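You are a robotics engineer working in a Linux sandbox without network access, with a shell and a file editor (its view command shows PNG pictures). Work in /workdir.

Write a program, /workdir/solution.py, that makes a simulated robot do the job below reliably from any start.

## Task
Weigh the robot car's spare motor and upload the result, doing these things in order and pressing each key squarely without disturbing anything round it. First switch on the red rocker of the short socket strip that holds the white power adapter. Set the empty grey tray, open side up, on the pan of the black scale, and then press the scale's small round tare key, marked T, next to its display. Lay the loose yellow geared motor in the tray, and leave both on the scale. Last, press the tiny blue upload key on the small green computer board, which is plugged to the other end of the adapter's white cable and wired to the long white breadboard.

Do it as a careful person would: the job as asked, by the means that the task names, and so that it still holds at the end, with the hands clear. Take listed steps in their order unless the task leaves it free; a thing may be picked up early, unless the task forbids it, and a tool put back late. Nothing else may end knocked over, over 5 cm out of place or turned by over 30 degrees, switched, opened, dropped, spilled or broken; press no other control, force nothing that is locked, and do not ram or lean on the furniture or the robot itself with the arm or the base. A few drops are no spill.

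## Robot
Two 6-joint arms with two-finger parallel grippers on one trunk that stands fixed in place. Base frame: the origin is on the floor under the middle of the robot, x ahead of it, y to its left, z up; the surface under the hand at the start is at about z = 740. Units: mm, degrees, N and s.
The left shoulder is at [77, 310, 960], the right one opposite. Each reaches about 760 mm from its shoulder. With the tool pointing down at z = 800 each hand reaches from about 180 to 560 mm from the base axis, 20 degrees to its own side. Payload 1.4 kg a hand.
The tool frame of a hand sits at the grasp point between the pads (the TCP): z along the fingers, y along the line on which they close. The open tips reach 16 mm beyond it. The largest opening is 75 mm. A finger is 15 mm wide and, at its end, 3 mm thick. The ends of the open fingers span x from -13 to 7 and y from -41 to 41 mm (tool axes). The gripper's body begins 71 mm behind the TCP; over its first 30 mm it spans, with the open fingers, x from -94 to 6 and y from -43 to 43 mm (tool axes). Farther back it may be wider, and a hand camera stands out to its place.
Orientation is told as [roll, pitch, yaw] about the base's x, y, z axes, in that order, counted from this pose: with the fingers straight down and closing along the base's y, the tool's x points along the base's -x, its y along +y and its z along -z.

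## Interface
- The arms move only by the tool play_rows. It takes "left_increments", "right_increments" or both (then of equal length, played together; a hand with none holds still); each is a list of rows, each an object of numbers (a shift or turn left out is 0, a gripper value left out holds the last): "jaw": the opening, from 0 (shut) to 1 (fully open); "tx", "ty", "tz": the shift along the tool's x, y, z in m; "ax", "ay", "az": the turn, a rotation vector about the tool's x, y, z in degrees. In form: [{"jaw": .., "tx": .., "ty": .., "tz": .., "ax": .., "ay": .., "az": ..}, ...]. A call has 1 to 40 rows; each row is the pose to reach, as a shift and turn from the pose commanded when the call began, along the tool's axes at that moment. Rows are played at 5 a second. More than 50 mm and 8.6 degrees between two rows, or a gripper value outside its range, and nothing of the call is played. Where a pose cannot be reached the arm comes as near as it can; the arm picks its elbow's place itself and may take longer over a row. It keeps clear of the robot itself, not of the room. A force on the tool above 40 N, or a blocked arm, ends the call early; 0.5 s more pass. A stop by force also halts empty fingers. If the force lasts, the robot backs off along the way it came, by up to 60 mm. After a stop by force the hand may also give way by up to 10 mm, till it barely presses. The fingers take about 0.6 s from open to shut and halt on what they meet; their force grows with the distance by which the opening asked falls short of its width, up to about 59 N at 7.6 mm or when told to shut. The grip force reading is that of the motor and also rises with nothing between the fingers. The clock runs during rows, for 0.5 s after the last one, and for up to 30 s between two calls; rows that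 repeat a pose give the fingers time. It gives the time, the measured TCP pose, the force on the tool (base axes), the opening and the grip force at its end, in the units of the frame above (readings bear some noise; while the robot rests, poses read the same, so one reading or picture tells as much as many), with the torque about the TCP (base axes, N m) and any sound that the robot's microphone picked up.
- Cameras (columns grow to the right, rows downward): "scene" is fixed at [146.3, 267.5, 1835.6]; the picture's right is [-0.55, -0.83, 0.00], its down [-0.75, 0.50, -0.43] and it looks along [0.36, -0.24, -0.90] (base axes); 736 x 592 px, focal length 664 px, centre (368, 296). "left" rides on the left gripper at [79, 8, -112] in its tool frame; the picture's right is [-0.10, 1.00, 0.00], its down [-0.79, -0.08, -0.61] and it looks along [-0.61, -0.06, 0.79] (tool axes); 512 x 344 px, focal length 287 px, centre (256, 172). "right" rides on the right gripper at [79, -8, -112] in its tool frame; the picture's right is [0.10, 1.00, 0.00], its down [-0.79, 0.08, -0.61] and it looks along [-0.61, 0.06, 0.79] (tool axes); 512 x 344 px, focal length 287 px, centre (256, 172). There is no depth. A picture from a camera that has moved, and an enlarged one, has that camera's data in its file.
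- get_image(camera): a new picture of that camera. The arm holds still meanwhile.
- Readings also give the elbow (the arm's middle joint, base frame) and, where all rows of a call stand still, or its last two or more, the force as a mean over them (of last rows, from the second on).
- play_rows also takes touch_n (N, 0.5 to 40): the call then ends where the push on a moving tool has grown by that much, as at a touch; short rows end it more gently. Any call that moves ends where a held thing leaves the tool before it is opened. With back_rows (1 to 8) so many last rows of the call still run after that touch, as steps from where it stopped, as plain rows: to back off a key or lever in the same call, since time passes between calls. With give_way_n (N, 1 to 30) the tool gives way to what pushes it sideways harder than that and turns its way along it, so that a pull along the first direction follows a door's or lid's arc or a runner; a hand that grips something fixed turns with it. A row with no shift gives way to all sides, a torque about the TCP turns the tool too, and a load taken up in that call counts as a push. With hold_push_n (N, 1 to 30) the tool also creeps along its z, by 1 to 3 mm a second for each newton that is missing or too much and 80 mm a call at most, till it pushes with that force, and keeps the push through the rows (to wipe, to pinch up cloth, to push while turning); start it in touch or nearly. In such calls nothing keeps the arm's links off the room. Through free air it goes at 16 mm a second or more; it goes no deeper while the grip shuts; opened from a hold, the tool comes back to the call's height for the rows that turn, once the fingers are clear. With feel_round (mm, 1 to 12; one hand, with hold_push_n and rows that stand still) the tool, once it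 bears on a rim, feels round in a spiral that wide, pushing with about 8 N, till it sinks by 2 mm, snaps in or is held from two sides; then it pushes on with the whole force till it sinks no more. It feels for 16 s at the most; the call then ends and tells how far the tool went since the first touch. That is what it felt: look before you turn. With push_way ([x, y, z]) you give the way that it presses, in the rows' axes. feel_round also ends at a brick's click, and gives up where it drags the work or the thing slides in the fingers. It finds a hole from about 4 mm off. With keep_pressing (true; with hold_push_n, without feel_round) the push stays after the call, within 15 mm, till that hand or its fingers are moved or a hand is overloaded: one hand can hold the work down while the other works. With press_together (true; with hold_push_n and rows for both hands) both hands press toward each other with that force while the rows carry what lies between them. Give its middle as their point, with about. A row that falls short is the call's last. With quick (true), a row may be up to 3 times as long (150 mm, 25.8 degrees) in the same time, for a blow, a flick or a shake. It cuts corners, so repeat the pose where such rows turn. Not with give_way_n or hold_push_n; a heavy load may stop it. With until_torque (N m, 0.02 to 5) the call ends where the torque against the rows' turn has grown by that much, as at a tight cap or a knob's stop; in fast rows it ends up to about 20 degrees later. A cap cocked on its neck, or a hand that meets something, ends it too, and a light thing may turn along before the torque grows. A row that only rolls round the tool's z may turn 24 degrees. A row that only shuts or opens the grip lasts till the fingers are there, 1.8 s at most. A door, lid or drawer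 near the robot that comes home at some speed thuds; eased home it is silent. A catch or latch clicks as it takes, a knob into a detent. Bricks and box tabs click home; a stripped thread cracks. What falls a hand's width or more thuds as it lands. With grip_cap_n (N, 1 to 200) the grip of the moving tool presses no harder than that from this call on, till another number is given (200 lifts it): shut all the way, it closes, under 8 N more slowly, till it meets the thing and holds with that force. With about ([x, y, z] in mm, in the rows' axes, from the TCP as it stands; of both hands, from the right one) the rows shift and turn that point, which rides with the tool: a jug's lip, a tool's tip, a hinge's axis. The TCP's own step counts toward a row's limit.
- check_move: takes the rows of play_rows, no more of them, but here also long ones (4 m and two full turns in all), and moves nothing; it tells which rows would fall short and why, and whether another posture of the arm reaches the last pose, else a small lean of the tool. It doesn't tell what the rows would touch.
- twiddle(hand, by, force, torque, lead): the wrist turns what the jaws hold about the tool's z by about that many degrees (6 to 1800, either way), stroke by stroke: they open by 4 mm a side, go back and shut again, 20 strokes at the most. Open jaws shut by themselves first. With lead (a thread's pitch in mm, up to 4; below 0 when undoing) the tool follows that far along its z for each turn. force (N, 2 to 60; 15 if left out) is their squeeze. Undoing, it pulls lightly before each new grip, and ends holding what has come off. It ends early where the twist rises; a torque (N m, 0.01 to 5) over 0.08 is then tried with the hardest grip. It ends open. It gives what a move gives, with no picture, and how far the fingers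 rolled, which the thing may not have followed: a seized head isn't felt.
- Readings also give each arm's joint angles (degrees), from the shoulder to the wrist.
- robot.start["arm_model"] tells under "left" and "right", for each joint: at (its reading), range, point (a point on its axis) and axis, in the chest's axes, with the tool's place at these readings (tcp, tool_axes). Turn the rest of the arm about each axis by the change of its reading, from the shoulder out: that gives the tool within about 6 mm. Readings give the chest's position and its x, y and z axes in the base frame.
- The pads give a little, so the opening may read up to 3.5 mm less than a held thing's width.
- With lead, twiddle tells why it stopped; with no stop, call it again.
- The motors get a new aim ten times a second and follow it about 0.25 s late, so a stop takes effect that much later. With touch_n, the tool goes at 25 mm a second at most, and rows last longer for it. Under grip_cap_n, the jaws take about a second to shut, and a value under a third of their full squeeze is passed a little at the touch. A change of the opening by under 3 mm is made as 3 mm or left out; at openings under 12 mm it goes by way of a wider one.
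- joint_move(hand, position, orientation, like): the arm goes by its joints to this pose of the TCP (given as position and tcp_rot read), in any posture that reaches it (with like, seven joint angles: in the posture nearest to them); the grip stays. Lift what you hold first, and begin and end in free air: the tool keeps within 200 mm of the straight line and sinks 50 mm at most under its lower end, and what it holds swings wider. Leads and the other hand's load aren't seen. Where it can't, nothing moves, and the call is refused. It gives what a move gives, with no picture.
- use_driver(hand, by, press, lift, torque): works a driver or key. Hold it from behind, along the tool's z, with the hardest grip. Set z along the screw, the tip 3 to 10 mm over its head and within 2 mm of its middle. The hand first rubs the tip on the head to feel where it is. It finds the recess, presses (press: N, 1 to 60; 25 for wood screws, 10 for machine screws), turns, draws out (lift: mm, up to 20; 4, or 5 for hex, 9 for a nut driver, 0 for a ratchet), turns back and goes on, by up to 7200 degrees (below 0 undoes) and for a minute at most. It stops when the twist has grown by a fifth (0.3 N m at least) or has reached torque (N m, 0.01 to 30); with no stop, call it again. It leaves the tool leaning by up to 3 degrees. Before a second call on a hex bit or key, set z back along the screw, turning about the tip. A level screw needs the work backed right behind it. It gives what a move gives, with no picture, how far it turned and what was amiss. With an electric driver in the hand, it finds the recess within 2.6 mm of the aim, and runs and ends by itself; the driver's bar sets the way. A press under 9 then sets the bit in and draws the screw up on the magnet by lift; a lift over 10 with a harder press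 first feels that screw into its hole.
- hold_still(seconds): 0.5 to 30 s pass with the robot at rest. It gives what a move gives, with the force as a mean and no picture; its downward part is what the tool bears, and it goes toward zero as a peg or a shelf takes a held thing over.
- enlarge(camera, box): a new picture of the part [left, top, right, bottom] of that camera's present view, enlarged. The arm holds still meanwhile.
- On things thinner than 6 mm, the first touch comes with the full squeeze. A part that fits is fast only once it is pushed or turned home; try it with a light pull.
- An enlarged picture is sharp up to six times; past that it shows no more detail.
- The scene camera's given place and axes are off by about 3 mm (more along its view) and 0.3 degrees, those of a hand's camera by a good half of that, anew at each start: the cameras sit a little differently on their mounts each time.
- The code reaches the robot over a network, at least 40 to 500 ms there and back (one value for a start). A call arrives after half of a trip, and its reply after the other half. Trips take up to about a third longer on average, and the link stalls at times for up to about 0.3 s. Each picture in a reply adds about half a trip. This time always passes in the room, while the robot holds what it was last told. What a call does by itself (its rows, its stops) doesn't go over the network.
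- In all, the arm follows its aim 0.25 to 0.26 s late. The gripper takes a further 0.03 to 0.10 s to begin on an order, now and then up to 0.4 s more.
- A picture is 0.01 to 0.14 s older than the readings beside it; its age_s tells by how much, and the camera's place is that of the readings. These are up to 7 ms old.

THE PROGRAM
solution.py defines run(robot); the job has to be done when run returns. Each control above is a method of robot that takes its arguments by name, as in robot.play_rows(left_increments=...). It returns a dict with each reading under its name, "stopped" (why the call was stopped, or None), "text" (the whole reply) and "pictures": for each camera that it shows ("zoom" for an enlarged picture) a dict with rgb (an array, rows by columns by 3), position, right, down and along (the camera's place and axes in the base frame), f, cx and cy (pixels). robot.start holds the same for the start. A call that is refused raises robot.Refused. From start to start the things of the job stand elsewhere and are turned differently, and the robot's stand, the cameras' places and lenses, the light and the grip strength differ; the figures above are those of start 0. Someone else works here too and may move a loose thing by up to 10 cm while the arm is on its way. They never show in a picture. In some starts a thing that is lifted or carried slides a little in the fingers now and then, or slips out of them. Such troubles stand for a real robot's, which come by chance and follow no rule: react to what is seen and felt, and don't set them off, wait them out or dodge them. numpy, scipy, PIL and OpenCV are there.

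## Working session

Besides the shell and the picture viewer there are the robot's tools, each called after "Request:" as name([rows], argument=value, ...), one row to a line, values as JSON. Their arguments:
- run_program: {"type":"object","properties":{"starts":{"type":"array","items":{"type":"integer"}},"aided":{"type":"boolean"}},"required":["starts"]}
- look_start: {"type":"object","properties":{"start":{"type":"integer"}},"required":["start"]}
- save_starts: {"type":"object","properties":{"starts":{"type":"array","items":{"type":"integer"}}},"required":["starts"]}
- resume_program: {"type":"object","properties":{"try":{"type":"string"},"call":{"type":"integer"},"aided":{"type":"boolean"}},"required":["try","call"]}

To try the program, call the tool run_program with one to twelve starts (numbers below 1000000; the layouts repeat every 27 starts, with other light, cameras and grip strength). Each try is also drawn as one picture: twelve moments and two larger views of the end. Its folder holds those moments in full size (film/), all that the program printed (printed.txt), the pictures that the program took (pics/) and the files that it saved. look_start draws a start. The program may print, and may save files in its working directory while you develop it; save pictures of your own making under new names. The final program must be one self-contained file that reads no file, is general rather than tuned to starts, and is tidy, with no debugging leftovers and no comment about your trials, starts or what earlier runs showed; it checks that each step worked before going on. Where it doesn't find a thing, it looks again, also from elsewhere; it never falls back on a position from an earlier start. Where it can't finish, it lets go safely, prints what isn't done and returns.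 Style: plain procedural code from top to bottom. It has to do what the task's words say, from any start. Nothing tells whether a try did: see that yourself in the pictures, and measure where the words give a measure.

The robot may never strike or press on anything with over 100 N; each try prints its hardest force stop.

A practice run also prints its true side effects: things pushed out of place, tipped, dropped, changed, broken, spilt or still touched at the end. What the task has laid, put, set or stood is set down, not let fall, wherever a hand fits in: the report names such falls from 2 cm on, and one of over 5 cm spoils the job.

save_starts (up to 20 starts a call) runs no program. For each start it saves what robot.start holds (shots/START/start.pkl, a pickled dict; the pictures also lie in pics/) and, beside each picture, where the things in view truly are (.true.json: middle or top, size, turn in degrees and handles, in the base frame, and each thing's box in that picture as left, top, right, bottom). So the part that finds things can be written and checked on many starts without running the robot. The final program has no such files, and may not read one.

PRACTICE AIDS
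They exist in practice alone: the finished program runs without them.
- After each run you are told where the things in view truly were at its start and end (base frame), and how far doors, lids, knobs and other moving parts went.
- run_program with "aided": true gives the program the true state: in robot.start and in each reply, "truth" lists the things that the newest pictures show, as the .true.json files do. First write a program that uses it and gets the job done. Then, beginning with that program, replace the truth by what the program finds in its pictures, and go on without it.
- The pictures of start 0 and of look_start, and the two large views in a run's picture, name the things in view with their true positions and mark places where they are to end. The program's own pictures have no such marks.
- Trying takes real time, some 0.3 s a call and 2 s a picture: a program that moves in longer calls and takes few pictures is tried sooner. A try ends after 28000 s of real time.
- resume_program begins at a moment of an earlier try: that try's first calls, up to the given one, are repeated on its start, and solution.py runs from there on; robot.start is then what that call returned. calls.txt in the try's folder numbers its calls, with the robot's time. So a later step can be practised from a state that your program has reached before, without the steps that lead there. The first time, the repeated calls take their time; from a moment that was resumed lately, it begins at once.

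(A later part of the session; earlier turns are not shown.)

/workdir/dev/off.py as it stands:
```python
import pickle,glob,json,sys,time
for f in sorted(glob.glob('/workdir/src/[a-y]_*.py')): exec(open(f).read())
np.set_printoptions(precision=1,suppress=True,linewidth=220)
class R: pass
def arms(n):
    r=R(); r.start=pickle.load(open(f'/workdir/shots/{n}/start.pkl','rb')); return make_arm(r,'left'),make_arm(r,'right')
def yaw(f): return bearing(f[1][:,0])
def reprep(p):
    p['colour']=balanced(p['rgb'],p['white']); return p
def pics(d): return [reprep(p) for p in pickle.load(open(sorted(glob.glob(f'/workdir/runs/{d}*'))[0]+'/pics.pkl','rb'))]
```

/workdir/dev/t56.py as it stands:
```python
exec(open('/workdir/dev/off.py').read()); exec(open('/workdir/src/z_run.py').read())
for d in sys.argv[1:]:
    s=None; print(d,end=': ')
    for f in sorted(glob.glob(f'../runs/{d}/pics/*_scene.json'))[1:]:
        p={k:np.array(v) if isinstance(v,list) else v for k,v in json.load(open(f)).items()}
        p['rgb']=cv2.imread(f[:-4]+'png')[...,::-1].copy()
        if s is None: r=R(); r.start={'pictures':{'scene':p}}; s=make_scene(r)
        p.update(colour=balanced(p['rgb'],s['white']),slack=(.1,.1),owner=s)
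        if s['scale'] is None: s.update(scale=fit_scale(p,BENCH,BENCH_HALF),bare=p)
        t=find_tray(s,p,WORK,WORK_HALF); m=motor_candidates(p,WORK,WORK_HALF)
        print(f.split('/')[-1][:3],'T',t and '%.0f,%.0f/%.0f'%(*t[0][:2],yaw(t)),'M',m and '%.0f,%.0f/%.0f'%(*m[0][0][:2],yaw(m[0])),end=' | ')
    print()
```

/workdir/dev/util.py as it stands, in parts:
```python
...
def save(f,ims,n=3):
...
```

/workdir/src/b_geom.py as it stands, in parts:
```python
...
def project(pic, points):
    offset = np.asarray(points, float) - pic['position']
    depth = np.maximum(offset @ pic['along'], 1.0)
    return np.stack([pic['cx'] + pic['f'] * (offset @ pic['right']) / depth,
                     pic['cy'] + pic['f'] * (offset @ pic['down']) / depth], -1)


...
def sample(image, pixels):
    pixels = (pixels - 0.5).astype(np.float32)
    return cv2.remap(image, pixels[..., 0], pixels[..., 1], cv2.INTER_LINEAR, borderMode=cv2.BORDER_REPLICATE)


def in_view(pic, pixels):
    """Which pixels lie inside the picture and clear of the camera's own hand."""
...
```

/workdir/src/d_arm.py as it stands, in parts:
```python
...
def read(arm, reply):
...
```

Request:
run_program(starts=[240,241,242,1003,2047,31415,52018,77777,123456,250001,604213,918273])

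```text
start 240: the program ran to its end; ended at 299 s after 206 calls; force stops 0; side effects: none; picture: runs/041_start240/film.png
truly, at the start (base frame, mm): short socket rail switch middle [619.0, 285.0, 784.0], turned to -12.0 degrees (shut -12.0, open 12.0); grey recycling tray middle [289.0, 18.0, 751.0], turned 172.0 degrees; kitchen scale pan top [540.0, -2.0, 758.0], turned 0.0 degrees; kitchen scale tare button middle [595.0, -106.0, 759.0], slid to -0.0 (shut 0.0, open 2.0); geared motor middle [362.0, -200.0, 751.0], turned -158.0 degrees; grey recycling tray floor top [289.0, 18.0, 742.0], turned 172.0 degrees; marker pen middle [430.0, -290.0, 749.0], turned -70.0 degrees; kitchen scale middle [540.0, -20.0, 749.0], turned 0.0 degrees; pliers middle [427.0, -470.0, 748.0], turned -98.0 degrees
truly, at the end (base frame, mm): short socket rail switch middle [621.0, 285.0, 784.0], turned to 12.0 degrees (shut -12.0, open 12.0); grey recycling tray middle [552.0, -9.0, 769.0], turned 20.0 degrees; kitchen scale pan top [540.0, -2.0, 758.0], turned 0.0 degrees; kitchen scale tare button middle [595.0, -106.0, 759.0], slid to -0.0 (shut 0.0, open 2.0); geared motor middle [546.0, -16.0, 773.0], turned 151.0 degrees; grey recycling tray floor top [552.0, -9.0, 760.0], turned 20.0 degrees; pliers middle [427.0, -470.0, 748.0], turned -98.0 degrees; marker pen middle [430.0, -290.0, 749.0], turned -70.0 degrees; insulating tape middle [490.0, -640.0, 749.0], turned -90.0 degrees; empty tape core middle [435.0, -705.0, 749.0], turned -90.0 degrees
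truly, parts that move: short socket rail switch turns from -12 (shut) to 12 (open) degrees: -12 at the start, -12 to 12 on the way, 12 at the end; kitchen scale tare button slides from 0 (shut) to 2 (open) mm: -0 at the start, -0 to 2 on the way, -0 at the end; upload button slides from 0 (shut) to 1 (open) mm: -0 at the start, -0 to 1 on the way, -0 at the end
Trouble: the right hand camera does not find a thing where it was seen
The motor is weighed and the result uploaded.

start 241: the program ran to its end; ended at 318 s after 205 calls; force stops 0; side effects: none; picture: runs/041_start241/film.png
truly, at the start (base frame, mm): short socket rail switch middle [669.0, 185.0, 784.0], turned to -12.0 degrees (shut -12.0, open 12.0); grey recycling tray middle [399.0, -4.0, 751.0], turned -2.0 degrees; kitchen scale pan top [590.0, -102.0, 758.0], turned 0.0 degrees; kitchen scale tare button middle [645.0, -206.0, 759.0], slid to -0.0 (shut 0.0, open 2.0); geared motor middle [309.0, -240.0, 751.0], turned -34.0 degrees; grey recycling tray floor top [399.0, -4.0, 742.0], turned -2.0 degrees; marker pen middle [480.0, -390.0, 749.0], turned -70.0 degrees; kitchen scale middle [590.0, -120.0, 749.0], turned 0.0 degrees
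truly, at the end (base frame, mm): short socket rail switch middle [671.0, 185.0, 784.0], turned to 12.0 degrees (shut -12.0, open 12.0); grey recycling tray middle [593.0, -104.0, 769.0], turned 0.0 degrees; kitchen scale pan top [590.0, -102.0, 758.0], turned 0.0 degrees; kitchen scale tare button middle [645.0, -206.0, 759.0], slid to -0.0 (shut 0.0, open 2.0); geared motor middle [559.0, -105.0, 773.0], turned 0.0 degrees; grey recycling tray floor top [593.0, -104.0, 760.0], turned 0.0 degrees; marker pen middle [480.0, -390.0, 749.0], turned -70.0 degrees; pliers middle [477.0, -570.0, 748.0], turned -98.0 degrees
truly, parts that move: short socket rail switch turns from -12 (shut) to 12 (open) degrees: -12 at the start, -12 to 12 on the way, 12 at the end; kitchen scale tare button slides from 0 (shut) to 2 (open) mm: -0 at the start, -0 to 2 on the way, -0 at the end; upload button slides from 0 (shut) to 1 (open) mm: -0 at the start, -0 to 1 on the way, -0 at the end
Trouble: the right hand camera does not find a thing where it was seen
The motor is weighed and the result uploaded.

start 242: the program ran to its end; ended at 256 s after 140 calls; force stops 0; side effects: none; picture: runs/041_start242/film.png
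truly, at the start (base frame, mm): short socket rail switch middle [619.0, 235.0, 784.0], turned to -12.0 degrees (shut -12.0, open 12.0); grey recycling tray middle [347.0, -23.0, 751.0], turned -90.0 degrees; kitchen scale pan top [540.0, -52.0, 758.0], turned 0.0 degrees; kitchen scale tare button middle [595.0, -156.0, 759.0], slid to -0.0 (shut 0.0, open 2.0); geared motor middle [291.0, -150.0, 751.0], turned 156.0 degrees; grey recycling tray floor top [347.0, -23.0, 742.0], turned -90.0 degrees; marker pen middle [430.0, -340.0, 749.0], turned -70.0 degrees; kitchen scale middle [540.0, -70.0, 749.0], turned 0.0 degrees
truly, at the end (base frame, mm): short socket rail switch middle [621.0, 235.0, 784.0], turned to 12.0 degrees (shut -12.0, open 12.0); grey recycling tray middle [545.0, -54.0, 769.0], turned 0.0 degrees; kitchen scale pan top [540.0, -52.0, 758.0], turned 0.0 degrees; kitchen scale tare button middle [595.0, -156.0, 759.0], slid to -0.0 (shut 0.0, open 2.0); geared motor middle [199.0, -137.0, 751.0], turned -169.0 degrees; grey recycling tray floor top [545.0, -54.0, 760.0], turned 0.0 degrees; pliers middle [427.0, -520.0, 748.0], turned -98.0 degrees; marker pen middle [430.0, -340.0, 749.0], turned -70.0 degrees; insulating tape middle [490.0, -690.0, 749.0], turned -90.0 degrees; empty tape core middle [435.0, -755.0, 749.0], turned -90.0 degrees
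truly, parts that move: short socket rail switch turns from -12 (shut) to 12 (open) degrees: -12 at the start, -12 to 12 on the way, 12 at the end; kitchen scale tare button slides from 0 (shut) to 2 (open) mm: -0 at the start, -0 to 2 on the way, -0 at the end
Trouble: the right hand camera does not find a thing where it was seen
Trouble: the right arm has no way to take a thing to its place
Trouble: the right arm has no way to take a thing to its place
Trouble: the right arm has no way to take a thing to its place
Trouble: the right arm has no way to take a thing to its place
Trouble: the right arm has no way to take a thing to its place
Trouble: the right arm has no way to take a thing to its place
Trouble: the right arm has no way to take a thing to its place
Not done: lay the motor in the tray; press the upload key

start 1003: the program ran to its end; ended at 248 s after 187 calls; force stops 0; side effects: none; picture: runs/041_start1003/film.png
truly, at the start (base frame, mm): short socket rail switch middle [619.0, 235.0, 784.0], turned to -12.0 degrees (shut -12.0, open 12.0); grey recycling tray middle [351.0, -79.0, 751.0], turned 12.0 degrees; kitchen scale pan top [540.0, -52.0, 758.0], turned 0.0 degrees; kitchen scale tare button middle [595.0, -156.0, 759.0], slid to -0.0 (shut 0.0, open 2.0); geared motor middle [404.0, -240.0, 751.0], turned 82.0 degrees; grey recycling tray floor top [351.0, -79.0, 742.0], turned 12.0 degrees; kitchen scale middle [540.0, -70.0, 749.0], turned 0.0 degrees; marker pen middle [430.0, -340.0, 749.0], turned -70.0 degrees
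truly, at the end (base frame, mm): short socket rail switch middle [621.0, 235.0, 784.0], turned to 12.0 degrees (shut -12.0, open 12.0); grey recycling tray middle [544.0, -56.0, 769.0], turned 0.0 degrees; kitchen scale pan top [540.0, -52.0, 758.0], turned 0.0 degrees; kitchen scale tare button middle [595.0, -156.0, 759.0], slid to -0.0 (shut 0.0, open 2.0); geared motor middle [522.0, -63.0, 773.0], turned 105.0 degrees; grey recycling tray floor top [544.0, -56.0, 760.0], turned 0.0 degrees; pliers middle [427.0, -520.0, 748.0], turned -98.0 degrees; marker pen middle [430.0, -340.0, 749.0], turned -70.0 degrees; insulating tape middle [490.0, -690.0, 749.0], turned -90.0 degrees; empty tape core middle [435.0, -755.0, 749.0], turned -90.0 degrees
truly, parts that move: short socket rail switch turns from -12 (shut) to 12 (open) degrees: -12 at the start, -12 to 12 on the way, 12 at the end; kitchen scale tare button slides from 0 (shut) to 2 (open) mm: -0 at the start, -0 to 2 on the way, -0 at the end; upload button slides from 0 (shut) to 1 (open) mm: -0 at the start, -0 to 1 on the way, -0 at the end
The motor is weighed and the result uploaded.

start 2047: the program ran to its end; ended at 256 s after 201 calls; force stops 0; side effects: none; picture: runs/041_start2047/film.png
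truly, at the start (base frame, mm): short socket rail switch middle [619.0, 235.0, 784.0], turned to -12.0 degrees (shut -12.0, open 12.0); grey recycling tray middle [279.0, -36.0, 751.0], turned 153.0 degrees; kitchen scale pan top [540.0, -52.0, 758.0], turned 0.0 degrees; kitchen scale tare button middle [595.0, -156.0, 759.0], slid to -0.0 (shut 0.0, open 2.0); geared motor middle [241.0, -240.0, 751.0], turned -155.0 degrees; grey recycling tray floor top [279.0, -36.0, 742.0], turned 153.0 degrees; marker pen middle [430.0, -340.0, 749.0], turned -70.0 degrees; kitchen scale middle [540.0, -70.0, 749.0], turned 0.0 degrees; pliers middle [427.0, -520.0, 748.0], turned -98.0 degrees
truly, at the end (base frame, mm): short socket rail switch middle [621.0, 235.0, 784.0], turned to 12.0 degrees (shut -12.0, open 12.0); grey recycling tray middle [546.0, -57.0, 769.0], turned 10.0 degrees; kitchen scale pan top [540.0, -52.0, 758.0], turned 0.0 degrees; kitchen scale tare button middle [595.0, -156.0, 759.0], slid to -0.0 (shut 0.0, open 2.0); geared motor middle [532.0, -60.0, 773.0], turned -134.0 degrees; grey recycling tray floor top [546.0, -57.0, 760.0], turned 10.0 degrees; pliers middle [427.0, -520.0, 748.0], turned -98.0 degrees; marker pen middle [430.0, -340.0, 749.0], turned -70.0 degrees; insulating tape middle [490.0, -690.0, 749.0], turned -90.0 degrees; empty tape core middle [435.0, -755.0, 749.0], turned -90.0 degrees
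truly, parts that move: short socket rail switch turns from -12 (shut) to 12 (open) degrees: -12 at the start, -12 to 12 on the way, 12 at the end; kitchen scale tare button slides from 0 (shut) to 2 (open) mm: -0 at the start, -0 to 2 on the way, -0 at the end; upload button slides from 0 (shut) to 1 (open) mm: -0 at the start, -0 to 1 on the way, -0 at the end
Trouble: the right hand camera does not find a thing where it was seen
The motor is weighed and the result uploaded.

start 31415: the program ran to its end; ended at 251 s after 187 calls; force stops 0; side effects: none; picture: runs/041_start31415/film.png
truly, at the start (base frame, mm): short socket rail switch middle [619.0, 285.0, 784.0], turned to -12.0 degrees (shut -12.0, open 12.0); grey recycling tray middle [304.0, 47.0, 751.0], turned 125.0 degrees; kitchen scale pan top [540.0, -2.0, 758.0], turned 0.0 degrees; kitchen scale tare button middle [595.0, -106.0, 759.0], slid to -0.0 (shut 0.0, open 2.0); geared motor middle [223.0, -195.0, 751.0], turned 130.0 degrees; grey recycling tray floor top [304.0, 47.0, 742.0], turned 125.0 degrees; marker pen middle [430.0, -290.0, 749.0], turned -70.0 degrees; kitchen scale middle [540.0, -20.0, 749.0], turned 0.0 degrees
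truly, at the end (base frame, mm): short socket rail switch middle [621.0, 285.0, 784.0], turned to 12.0 degrees (shut -12.0, open 12.0); grey recycling tray middle [547.0, -10.0, 769.0], turned 10.0 degrees; kitchen scale pan top [540.0, -2.0, 758.0], turned 0.0 degrees; kitchen scale tare button middle [595.0, -106.0, 759.0], slid to -0.0 (shut 0.0, open 2.0); geared motor middle [541.0, -18.0, 773.0], turned 14.0 degrees; grey recycling tray floor top [547.0, -10.0, 760.0], turned 10.0 degrees; pliers middle [427.0, -470.0, 748.0], turned -98.0 degrees; marker pen middle [430.0, -290.0, 749.0], turned -70.0 degrees; insulating tape middle [490.0, -640.0, 749.0], turned -90.0 degrees; empty tape core middle [435.0, -705.0, 749.0], turned -90.0 degrees
truly, parts that move: short socket rail switch turns from -12 (shut) to 12 (open) degrees: -12 at the start, -12 to 12 on the way, 12 at the end; kitchen scale tare button slides from 0 (shut) to 2 (open) mm: -0 at the start, -0 to 2 on the way, -0 at the end; upload button slides from 0 (shut) to 1 (open) mm: -0 at the start, -0 to 1 on the way, -0 at the end
The motor is weighed and the result uploaded.

start 52018: the program ran to its end; ended at 240 s after 186 calls; force stops 0; side effects: none; picture: runs/041_start52018/film.png
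truly, at the start (base frame, mm): short socket rail switch middle [619.0, 235.0, 784.0], turned to -12.0 degrees (shut -12.0, open 12.0); grey recycling tray middle [256.0, -37.0, 751.0], turned -91.0 degrees; kitchen scale pan top [540.0, -52.0, 758.0], turned 0.0 degrees; kitchen scale tare button middle [595.0, -156.0, 759.0], slid to -0.0 (shut 0.0, open 2.0); geared motor middle [224.0, -220.0, 751.0], turned -131.0 degrees; grey recycling tray floor top [256.0, -37.0, 742.0], turned -91.0 degrees; marker pen middle [430.0, -340.0, 749.0], turned -70.0 degrees; kitchen scale middle [540.0, -70.0, 749.0], turned 0.0 degrees
truly, at the end (base frame, mm): short socket rail switch middle [621.0, 235.0, 784.0], turned to 12.0 degrees (shut -12.0, open 12.0); grey recycling tray middle [199.0, -23.0, 751.0], turned -91.0 degrees; kitchen scale pan top [540.0, -52.0, 758.0], turned 0.0 degrees; kitchen scale tare button middle [595.0, -156.0, 759.0], slid to -0.0 (shut 0.0, open 2.0); geared motor middle [224.0, -220.0, 751.0], turned -131.0 degrees; grey recycling tray floor top [199.0, -23.0, 742.0], turned -91.0 degrees; pliers middle [427.0, -520.0, 748.0], turned -98.0 degrees; marker pen middle [430.0, -340.0, 749.0], turned -70.0 degrees; insulating tape middle [490.0, -690.0, 749.0], turned -90.0 degrees; empty tape core middle [435.0, -755.0, 749.0], turned -90.0 degrees
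truly, parts that move: short socket rail switch turns from -12 (shut) to 12 (open) degrees: -12 at the start, -12 to 12 on the way, 12 at the end; kitchen scale tare button slides from 0 (shut) to 2 (open) mm: -0 at the start, -0 to -0 on the way, -0 at the end
Trouble: the right hand camera does not find a thing where it was seen
Trouble: the right hand camera does not find a thing where it was seen
Trouble: the right hand camera does not find a thing where it was seen
Trouble: the right hand camera does not find a thing where it was seen
Trouble: the right hand camera does not find a thing where it was seen
Trouble: the right hand camera does not find a thing where it was seen
Trouble: the right hand camera does not find a thing where it was seen
Trouble: the right hand camera does not find a thing where it was seen
Not done: set the tray on the pan; tare the scale; lay the motor in the tray; press the upload key

start 77777: the program ran to its end; ended at 273 s after 179 calls; force stops 0; side effects: none; picture: runs/041_start77777/film.png
truly, at the start (base frame, mm): short socket rail switch middle [619.0, 235.0, 784.0], turned to -12.0 degrees (shut -12.0, open 12.0); grey recycling tray middle [331.0, -3.0, 751.0], turned 131.0 degrees; kitchen scale pan top [540.0, -52.0, 758.0], turned 0.0 degrees; kitchen scale tare button middle [595.0, -156.0, 759.0], slid to -0.0 (shut 0.0, open 2.0); geared motor middle [312.0, -278.0, 751.0], turned 79.0 degrees; grey recycling tray floor top [331.0, -3.0, 742.0], turned 131.0 degrees; marker pen middle [430.0, -340.0, 749.0], turned -70.0 degrees; kitchen scale middle [540.0, -70.0, 749.0], turned 0.0 degrees
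truly, at the end (base frame, mm): short socket rail switch middle [621.0, 235.0, 784.0], turned to 12.0 degrees (shut -12.0, open 12.0); grey recycling tray middle [546.0, -51.0, 769.0], turned 180.0 degrees; kitchen scale pan top [540.0, -52.0, 758.0], turned 0.0 degrees; kitchen scale tare button middle [595.0, -156.0, 759.0], slid to -0.0 (shut 0.0, open 2.0); geared motor middle [521.0, -54.0, 773.0], turned 14.0 degrees; grey recycling tray floor top [546.0, -51.0, 760.0], turned 180.0 degrees; pliers middle [427.0, -520.0, 748.0], turned -98.0 degrees; marker pen middle [430.0, -340.0, 749.0], turned -70.0 degrees; insulating tape middle [490.0, -690.0, 749.0], turned -90.0 degrees; empty tape core middle [435.0, -755.0, 749.0], turned -90.0 degrees
truly, parts that move: short socket rail switch turns from -12 (shut) to 12 (open) degrees: -12 at the start, -12 to 12 on the way, 12 at the end; kitchen scale tare button slides from 0 (shut) to 2 (open) mm: -0 at the start, -0 to 2 on the way, -0 at the end; upload button slides from 0 (shut) to 1 (open) mm: -0 at the start, -0 to 1 on the way, -0 at the end
The motor is weighed and the result uploaded.

start 123456: the program ran to its end; ended at 236 s after 183 calls; force stops 0; side effects: none; picture: runs/041_start123456/film.png
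truly, at the start (base frame, mm): short socket rail switch middle [619.0, 235.0, 784.0], turned to -12.0 degrees (shut -12.0, open 12.0); grey recycling tray middle [322.0, -134.0, 751.0], turned 63.0 degrees; kitchen scale pan top [540.0, -52.0, 758.0], turned 0.0 degrees; kitchen scale tare button middle [595.0, -156.0, 759.0], slid to -0.0 (shut 0.0, open 2.0); geared motor middle [451.0, -222.0, 751.0], turned -129.0 degrees; grey recycling tray floor top [322.0, -134.0, 742.0], turned 63.0 degrees; marker pen middle [430.0, -340.0, 749.0], turned -70.0 degrees; kitchen scale middle [540.0, -70.0, 749.0], turned 0.0 degrees; pliers middle [427.0, -520.0, 748.0], turned -98.0 degrees
truly, at the end (base frame, mm): short socket rail switch middle [621.0, 235.0, 784.0], turned to 12.0 degrees (shut -12.0, open 12.0); grey recycling tray middle [551.0, -54.0, 769.0], turned -180.0 degrees; kitchen scale pan top [540.0, -52.0, 758.0], turned 0.0 degrees; kitchen scale tare button middle [595.0, -156.0, 759.0], slid to -0.0 (shut 0.0, open 2.0); geared motor middle [524.0, -57.0, 773.0], turned -165.0 degrees; grey recycling tray floor top [551.0, -54.0, 760.0], turned -180.0 degrees; pliers middle [427.0, -520.0, 748.0], turned -98.0 degrees; marker pen middle [430.0, -340.0, 749.0], turned -70.0 degrees; insulating tape middle [490.0, -690.0, 749.0], turned -90.0 degrees; empty tape core middle [435.0, -755.0, 749.0], turned -90.0 degrees
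truly, parts that move: short socket rail switch turns from -12 (shut) to 12 (open) degrees: -12 at the start, -12 to 12 on the way, 12 at the end; kitchen scale tare button slides from 0 (shut) to 2 (open) mm: -0 at the start, -0 to 2 on the way, -0 at the end; upload button slides from 0 (shut) to 1 (open) mm: -0 at the start, -0 to 1 on the way, -0 at the end
The motor is weighed and the result uploaded.

start 250001: the program ran to its end; ended at 244 s after 199 calls; force stops 0; side effects: none; picture: runs/041_start250001/film.png
truly, at the start (base frame, mm): short socket rail switch middle [619.0, 235.0, 784.0], turned to -12.0 degrees (shut -12.0, open 12.0); grey recycling tray middle [331.0, 38.0, 751.0], turned 31.0 degrees; kitchen scale pan top [540.0, -52.0, 758.0], turned 0.0 degrees; kitchen scale tare button middle [595.0, -156.0, 759.0], slid to -0.0 (shut 0.0, open 2.0); geared motor middle [311.0, -321.0, 751.0], turned -57.0 degrees; grey recycling tray floor top [331.0, 38.0, 742.0], turned 31.0 degrees; marker pen middle [430.0, -340.0, 749.0], turned -70.0 degrees; kitchen scale middle [540.0, -70.0, 749.0], turned 0.0 degrees; pliers middle [427.0, -520.0, 748.0], turned -98.0 degrees
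truly, at the end (base frame, mm): short socket rail switch middle [621.0, 235.0, 784.0], turned to 12.0 degrees (shut -12.0, open 12.0); grey recycling tray middle [542.0, -55.0, 769.0], turned 0.0 degrees; kitchen scale pan top [540.0, -52.0, 758.0], turned 0.0 degrees; kitchen scale tare button middle [595.0, -156.0, 759.0], slid to -0.0 (shut 0.0, open 2.0); geared motor middle [521.0, -56.0, 773.0], turned 46.0 degrees; grey recycling tray floor top [542.0, -55.0, 760.0], turned 0.0 degrees; pliers middle [427.0, -520.0, 748.0], turned -98.0 degrees; marker pen middle [430.0, -340.0, 749.0], turned -70.0 degrees; insulating tape middle [490.0, -690.0, 749.0], turned -90.0 degrees; empty tape core middle [435.0, -755.0, 749.0], turned -90.0 degrees
truly, parts that move: short socket rail switch turns from -12 (shut) to 12 (open) degrees: -12 at the start, -12 to 12 on the way, 12 at the end; kitchen scale tare button slides from 0 (shut) to 2 (open) mm: -0 at the start, -0 to 2 on the way, -0 at the end; upload button slides from 0 (shut) to 1 (open) mm: -0 at the start, -0 to 1 on the way, -0 at the end
The motor is weighed and the result uploaded.

start 604213: the program ran to its end; ended at 242 s after 189 calls; force stops 0; side effects: none; picture: runs/041_start604213/film.png
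truly, at the start (base frame, mm): short socket rail switch middle [619.0, 285.0, 784.0], turned to -12.0 degrees (shut -12.0, open 12.0); grey recycling tray middle [258.0, 74.0, 751.0], turned -5.0 degrees; kitchen scale pan top [540.0, -2.0, 758.0], turned 0.0 degrees; kitchen scale tare button middle [595.0, -106.0, 759.0], slid to -0.0 (shut 0.0, open 2.0); geared motor middle [394.0, -121.0, 751.0], turned -158.0 degrees; grey recycling tray floor top [258.0, 74.0, 742.0], turned -5.0 degrees; marker pen middle [430.0, -290.0, 749.0], turned -70.0 degrees; kitchen scale middle [540.0, -20.0, 749.0], turned 0.0 degrees
truly, at the end (base frame, mm): short socket rail switch middle [621.0, 285.0, 784.0], turned to 12.0 degrees (shut -12.0, open 12.0); grey recycling tray middle [546.0, -14.0, 769.0], turned -170.0 degrees; kitchen scale pan top [540.0, -2.0, 758.0], turned 0.0 degrees; kitchen scale tare button middle [595.0, -106.0, 759.0], slid to -0.0 (shut 0.0, open 2.0); geared motor middle [542.0, -27.0, 773.0], turned 149.0 degrees; grey recycling tray floor top [546.0, -14.0, 760.0], turned -170.0 degrees; pliers middle [427.0, -470.0, 748.0], turned -98.0 degrees; marker pen middle [430.0, -290.0, 749.0], turned -70.0 degrees; insulating tape middle [490.0, -640.0, 749.0], turned -90.0 degrees; empty tape core middle [435.0, -705.0, 749.0], turned -90.0 degrees
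truly, parts that move: short socket rail switch turns from -12 (shut) to 12 (open) degrees: -12 at the start, -12 to 12 on the way, 12 at the end; kitchen scale tare button slides from 0 (shut) to 2 (open) mm: -0 at the start, -0 to 2 on the way, -0 at the end; upload button slides from 0 (shut) to 1 (open) mm: -0 at the start, -0 to 1 on the way, -0 at the end
The motor is weighed and the result uploaded.

start 918273: the program ran to its end; ended at 280 s after 220 calls; force stops 0; side effects: none; picture: runs/041_start918273/film.png
truly, at the start (base frame, mm): short socket rail switch middle [619.0, 285.0, 784.0], turned to -12.0 degrees (shut -12.0, open 12.0); grey recycling tray middle [364.0, -58.0, 751.0], turned 110.0 degrees; kitchen scale pan top [540.0, -2.0, 758.0], turned 0.0 degrees; kitchen scale tare button middle [595.0, -106.0, 759.0], slid to -0.0 (shut 0.0, open 2.0); geared motor middle [260.0, -75.0, 751.0], turned -8.0 degrees; grey recycling tray floor top [364.0, -58.0, 742.0], turned 110.0 degrees; marker pen middle [430.0, -290.0, 749.0], turned -70.0 degrees; kitchen scale middle [540.0, -20.0, 749.0], turned 0.0 degrees
truly, at the end (base frame, mm): short socket rail switch middle [621.0, 285.0, 784.0], turned to 12.0 degrees (shut -12.0, open 12.0); grey recycling tray middle [540.0, -2.0, 769.0], turned 180.0 degrees; kitchen scale pan top [540.0, -2.0, 758.0], turned 0.0 degrees; kitchen scale tare button middle [595.0, -106.0, 759.0], slid to -0.0 (shut 0.0, open 2.0); geared motor middle [534.0, -2.0, 773.0], turned -31.0 degrees; grey recycling tray floor top [540.0, -2.0, 760.0], turned 180.0 degrees; pliers middle [427.0, -470.0, 748.0], turned -98.0 degrees; marker pen middle [430.0, -290.0, 749.0],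 turned -70.0 degrees; insulating tape middle [490.0, -640.0, 749.0], turned -90.0 degrees; empty tape core middle [435.0, -705.0, 749.0], turned -90.0 degrees
truly, parts that move: short socket rail switch turns from -12 (shut) to 12 (open) degrees: -12 at the start, -12 to 12 on the way, 12 at the end; kitchen scale tare button slides from 0 (shut) to 2 (open) mm: -0 at the start, -0 to 2 on the way, -0 at the end; upload button slides from 0 (shut) to 1 (open) mm: -0 at the start, -0 to 1 on the way, -0 at the end
The motor is weighed and the result uploaded.
```

```bash
cd /workdir/dev; python3 t56.py 041_start242 041_start52018 041_start240 041_start241 041_start2047 041_start918273 | cut -c1-420; ls ../runs/041_start52018/pics/*.png | xargs -n1 basename | tr '\n' ' ' | sed 's/.png//g; s/_zoom//g'; echo; ls ../runs/041_start242/pics/*.png | xargs -n1 basename | tr '\n' ' '| sed 's/.png//g; s/_zoom//g'
cat > pw.py <<'E'
import sys,glob,cv2
from util import save
ims=[]
for a in sys.argv[2:]:
    d,idx=a.split(':')
    for i in idx.split(','):
        f=sorted(glob.glob(f'../runs/{d}/pics/{i}_*.png'))[-1] if i!='last' else sorted(glob.glob(f'../runs/{d}/pics/*_scene.png'))[-1]
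        im=cv2.imread(f)[...,::-1].copy(); im=cv2.resize(im,(im.shape[1]*344//im.shape[0],344),interpolation=cv2.INTER_AREA); cv2.putText(im,f'{d} {i}',(4,14),0,.5,(255,0,255),1); ims.append(im)
save('a.png',ims,int(sys.argv[1]))
E
```

```text
041_start242: 002 T 342,-20/88 M 290,-149/-114 | 048 T 342,-20/88 M 290,-149/-114 | 114 T 540,-55/0 M 290,-149/-114 | 147 T 540,-55/0 M 290,-149/-114 | 162 T 540,-55/0 M 198,-135/-83 | 163 T 540,-55/0 M 198,-135/-84 | 164 T 540,-55/0 M 198,-135/-84 | 165 T 540,-55/0 M 198,-135/-84 | 166 T 540,-55/0 M 198,-135/-83 | 167 T 540,-55/0 M 198,-135/-84 | 168 T 540,-55/0 M 198,-135/-84 | 169 T 540,-55/0 M 198,-135/-84 | 
041_start52018: 002 T 258,-35/88 M 228,-219/-45 | 041 T 258,-35/88 M 228,-219/-45 | 079 T 202,-22/88 M 228,-219/-45 | 100 T 202,-22/88 M 228,-219/-45 | 120 T 202,-22/88 M 228,-219/-45 | 140 T 202,-22/88 M 228,-219/-45 | 159 T 202,-22/88 M 228,-219/-45 | 178 T 202,-22/88 M 228,-219/-45 | 197 T 202,-22/88 M 228,-219/-45 | 215 T 202,-22/88 M 228,-219/-45 | 
041_start240: 002 T 285,18/172 M 362,-204/-63 | 046 T 285,18/172 M 363,-204/-70 | 106 T 542,-10/20 M 363,-204/-70 | 144 T 542,-10/20 M 363,-204/-70 | 159 T 542,-10/20 M 297,-160/-58 | 202 T 545,-8/20 M 552,-23/-123 | 237 T 545,-8/20 M 552,-23/-122 | 
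041_start241: 002 T 392,-5/176 M 304,-242/52 | 043 T 392,-5/176 M 304,-242/52 | 099 T 585,-105/0 M 303,-242/51 | 140 T 585,-105/0 M 304,-242/52 | 155 T 585,-105/0 M 356,-302/84 | 203 T 585,-105/0 M 552,-115/90 | 239 T 585,-102/0 M 552,-115/90 | 
041_start2047: 002 T 282,-42/152 M 247,-249/-63 | 044 T 282,-42/152 M 247,-249/-63 | 109 T 548,-62/8 M 247,-249/-63 | 142 T 548,-62/8 M 247,-249/-63 | 157 T 548,-62/8 M 322,-245/-90 | 199 T 550,-62/8 M 543,-75/-48 | 230 T 550,-62/8 M 543,-76/-45 | 
041_start918273: 002 T 360,-62/108 M 256,-81/85 | 046 T 360,-62/108 M 256,-81/85 | 106 T 535,-5/0 M 256,-81/85 | 148 T 535,-5/0 M 256,-81/85 | 188 T 535,-2/0 M 533,-15/61 | 221 T 535,-2/0 M 533,-15/61 | 253 T 535,-2/0 M 533,-15/61 | 
000_left 000_right 000_scene 002_scene 003 008 014 019 038 041_scene 046 052 056 062 065 069 072 076 079_scene 084 090 094 097 100_scene 105 111 114 118 120_scene 125 131 134 137 140_scene 144 150 153 157 159_scene 163 169 172 176 178_scene 182 188 191 194 197_scene 201 207 210 213 215_scene 
000_left 000_right 000_scene 002_scene 003 008 015 020 044 048_scene 053 059 063 070 073 077 114_scene 119 123 146 147_scene 152 155 158 162_scene 163_scene 164_scene 165_scene 166_scene 167_scene 168_scene 169_scene 
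```

```bash
cd /workdir/dev; python3 pw.py 3 041_start52018:079,062,090,094,150,188 041_start242:162,152,158
```

```text
(no output)
```

View /workdir/dev/a.png

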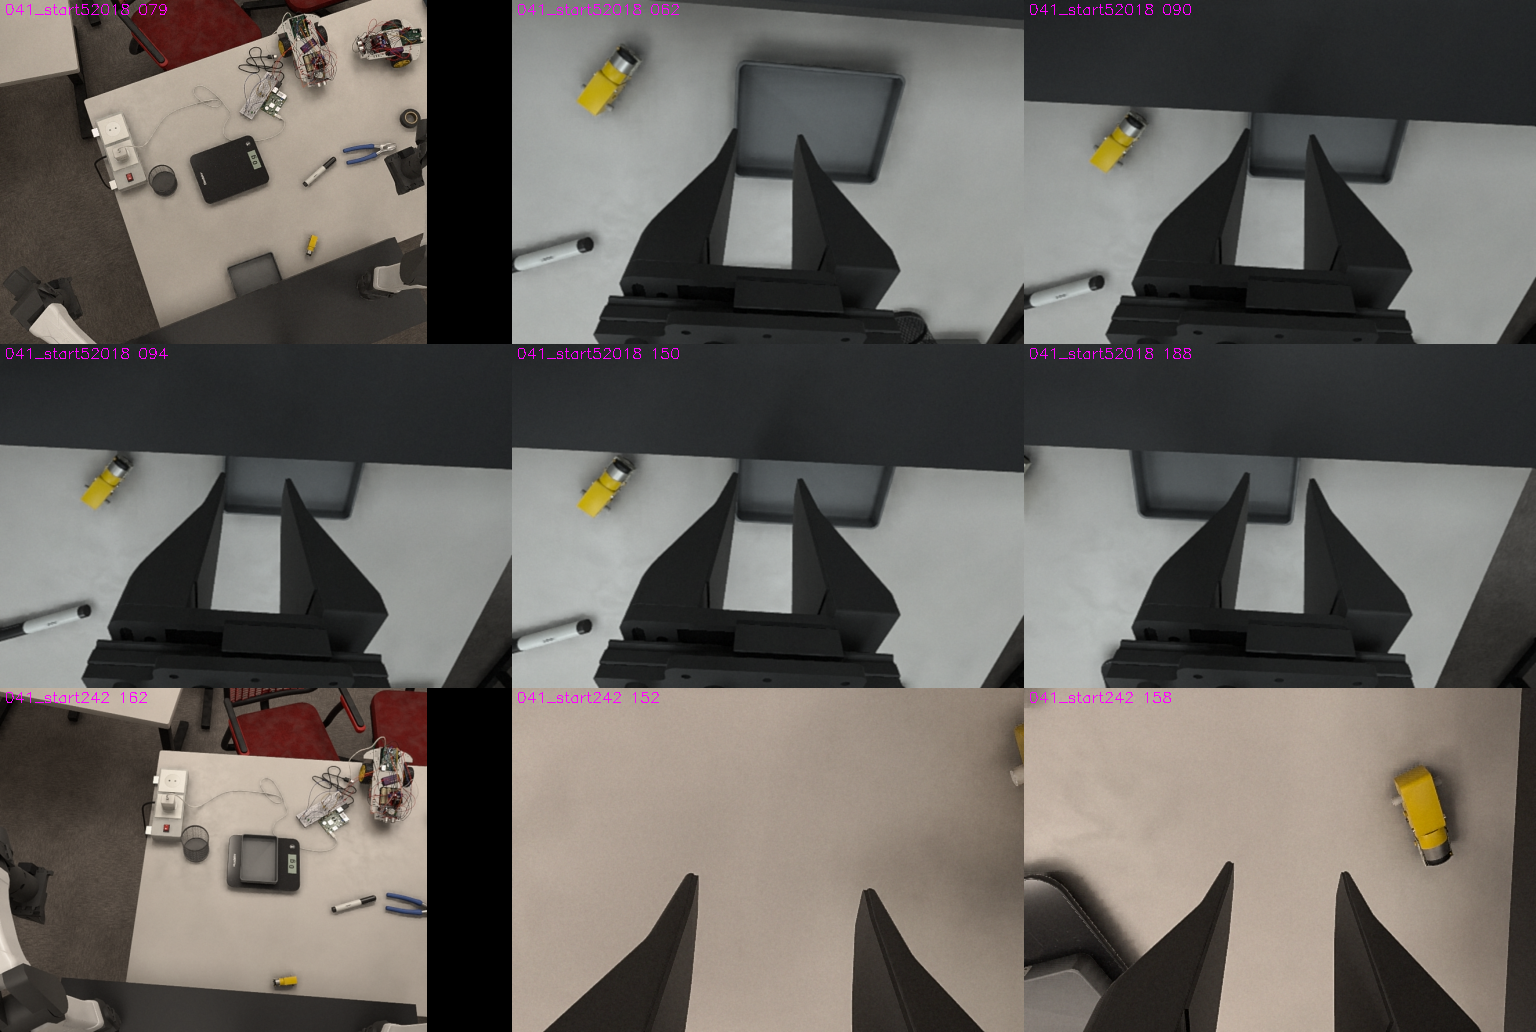

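```bash
cd /workdir/dev; cat > t57.py <<'E'
exec(open('/workdir/dev/off.py').read())
from util import save
def load(f):
    p={k:np.array(v) if isinstance(v,list) else v for k,v in json.load(open(f)).items()}
    p['rgb']=cv2.imread(f[:-4]+'png')[...,::-1].copy(); return p
# scene cameras: first dark x going toward the robot, on the table plane, at y=-260 and y=130
rows=[]
for n in range(27):
    p=load(f'../shots/{n}/pics/000_scene.json'); o=[]
    for y in (150,-100,60,-30):
        xs=np.arange(330,40,-1.); P=np.c_[xs,xs*0+y,xs*0+740]; px=project(p,P)
        g=sample(p['rgb'].astype(np.float32),px[None])[0][:,1]; ok=in_view(p,px)
        lit=np.flatnonzero((g>0.55*np.percentile(g,95))&ok)
        if len(lit) and ok[min(lit[-1]+8,len(ok)-1)] and g.max()>100: o.append(xs[lit[-1]])
    if o: rows.append((p['position'][0],p['position'][2],np.median(o)))
rows=np.array(sorted(rows)); print(rows.T)
for f in ('041_start52018/pics/062','041_start52018/pics/090','041_start52018/pics/094','041_start52018/pics/150','041_start242/pics/158'):
    p=load(f'../runs/{f}_zoom.json'); y=-130 if '242' not in f else -100
    xs=np.arange(330,40,-1.); P=np.c_[xs,xs*0+y,xs*0+740]; px=project(p,P); g=sample(p['rgb'].astype(np.float32),px[None])[0][:,1]; ok=in_view(p,px)
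    lit=np.flatnonzero((g>0.55*np.percentile(g,95))&ok); print(f,p['position'],xs[lit[-1]],xs[ok].min())
E
python3 t57.py; grep -rn "STAND\|stand" ../dev/*.py -l | head; grep -h "keeps\|robot itself\|stand" ../runs/0[0-2]*/printed.txt 2>/dev/null | sort | uniq -c | sort -rn | head -5 | cut -c1-250
```

```text
[[ 128.8  146.3  163.1  166.9  177.8  210.5  254.5  274.7  280.9  364.9  388.7  420.2  446.6  500.7  516.1  542.1  543.4  558.9  636.9  641.2  648.2  672.1  682.7  686.1  746.6  765.4  807.7]
 [1835.1 1835.6 1823.6 1851.5 1857.  1837.6 1882.5 1850.9 1869.3 1870.4 1876.2 1841.6 1880.5 1880.9 1877.7 2187.5 1831.6 1891.  1860.4 1865.2 1818.8 1853.8 1813.4 1851.4 1809.9 1827.6 2200.6]
 [ 167.   164.   183.   164.   161.   163.   151.   163.   156.   145.   155.   157.   150.5  144.5  146.   152.   139.   139.   141.   145.5  136.   134.   142.   142.   145.   136.   144. ]]
041_start52018/pics/062 [ 181.5  -98.4 1022.1] 152.0 149.0
041_start52018/pics/090 [ 128.2  -85.5 1022.7] 186.0 93.0
041_start52018/pics/094 [ 119.3  -85.6 1056.5] 186.0 82.0
041_start52018/pics/150 [ 126.5  -87.  1022. ] 189.0 93.0
041_start242/pics/158 [ 243.7 -258.   990.7] 148.0 136.0
../dev/c_find_v1.py
../dev/e17.py
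../dev/e6.py
../dev/final_v1.py
../dev/final_v2.py
../dev/x4b.py
```

```bash
cd /workdir/dev; cat > t58.py <<'E'
exec(open('/workdir/dev/t57.py').read().split('# scene')[0])
ims=[]
for f in ('038_start225/pics/076_zoom','038_start225/pics/144_zoom','041_start52018/pics/079_scene','041_start242/pics/162_scene'):
    p=load(f'../runs/{f}.json'); k=2 if 'zoom' in f else 1.162; im=cv2.resize((255*(p['rgb']/255.)**0.55).astype(np.uint8),None,fx=k,fy=k); print(p['position'])
    for x,z,c in ((160,860,(255,0,0)),(160,830,(255,255,0)),(160,800,(0,255,0)),(160,770,(0,255,255)),(140,740,(0,0,255))):
        ys=np.arange(-100,400,15.) if 'zoom' in f else np.arange(-400,400,25.)
        for q in project(p,np.c_[ys*0+x,ys,ys*0+z]): cv2.circle(im,tuple(np.clip(k*q,-1e4,1e4).astype(int)),2,c,-1)
    ims.append(im[:,500:] if 'zoom' in f else im[300:,200:724])
save('a.png',ims[:2],2)
E
python3 t58.py
```

```text
[206.6 -64.6 976.6]
[ 238.8 -132.8 1002. ]
[ 238.3  102.5 2231.8]
[ 140.7   57.8 1815.3]
```

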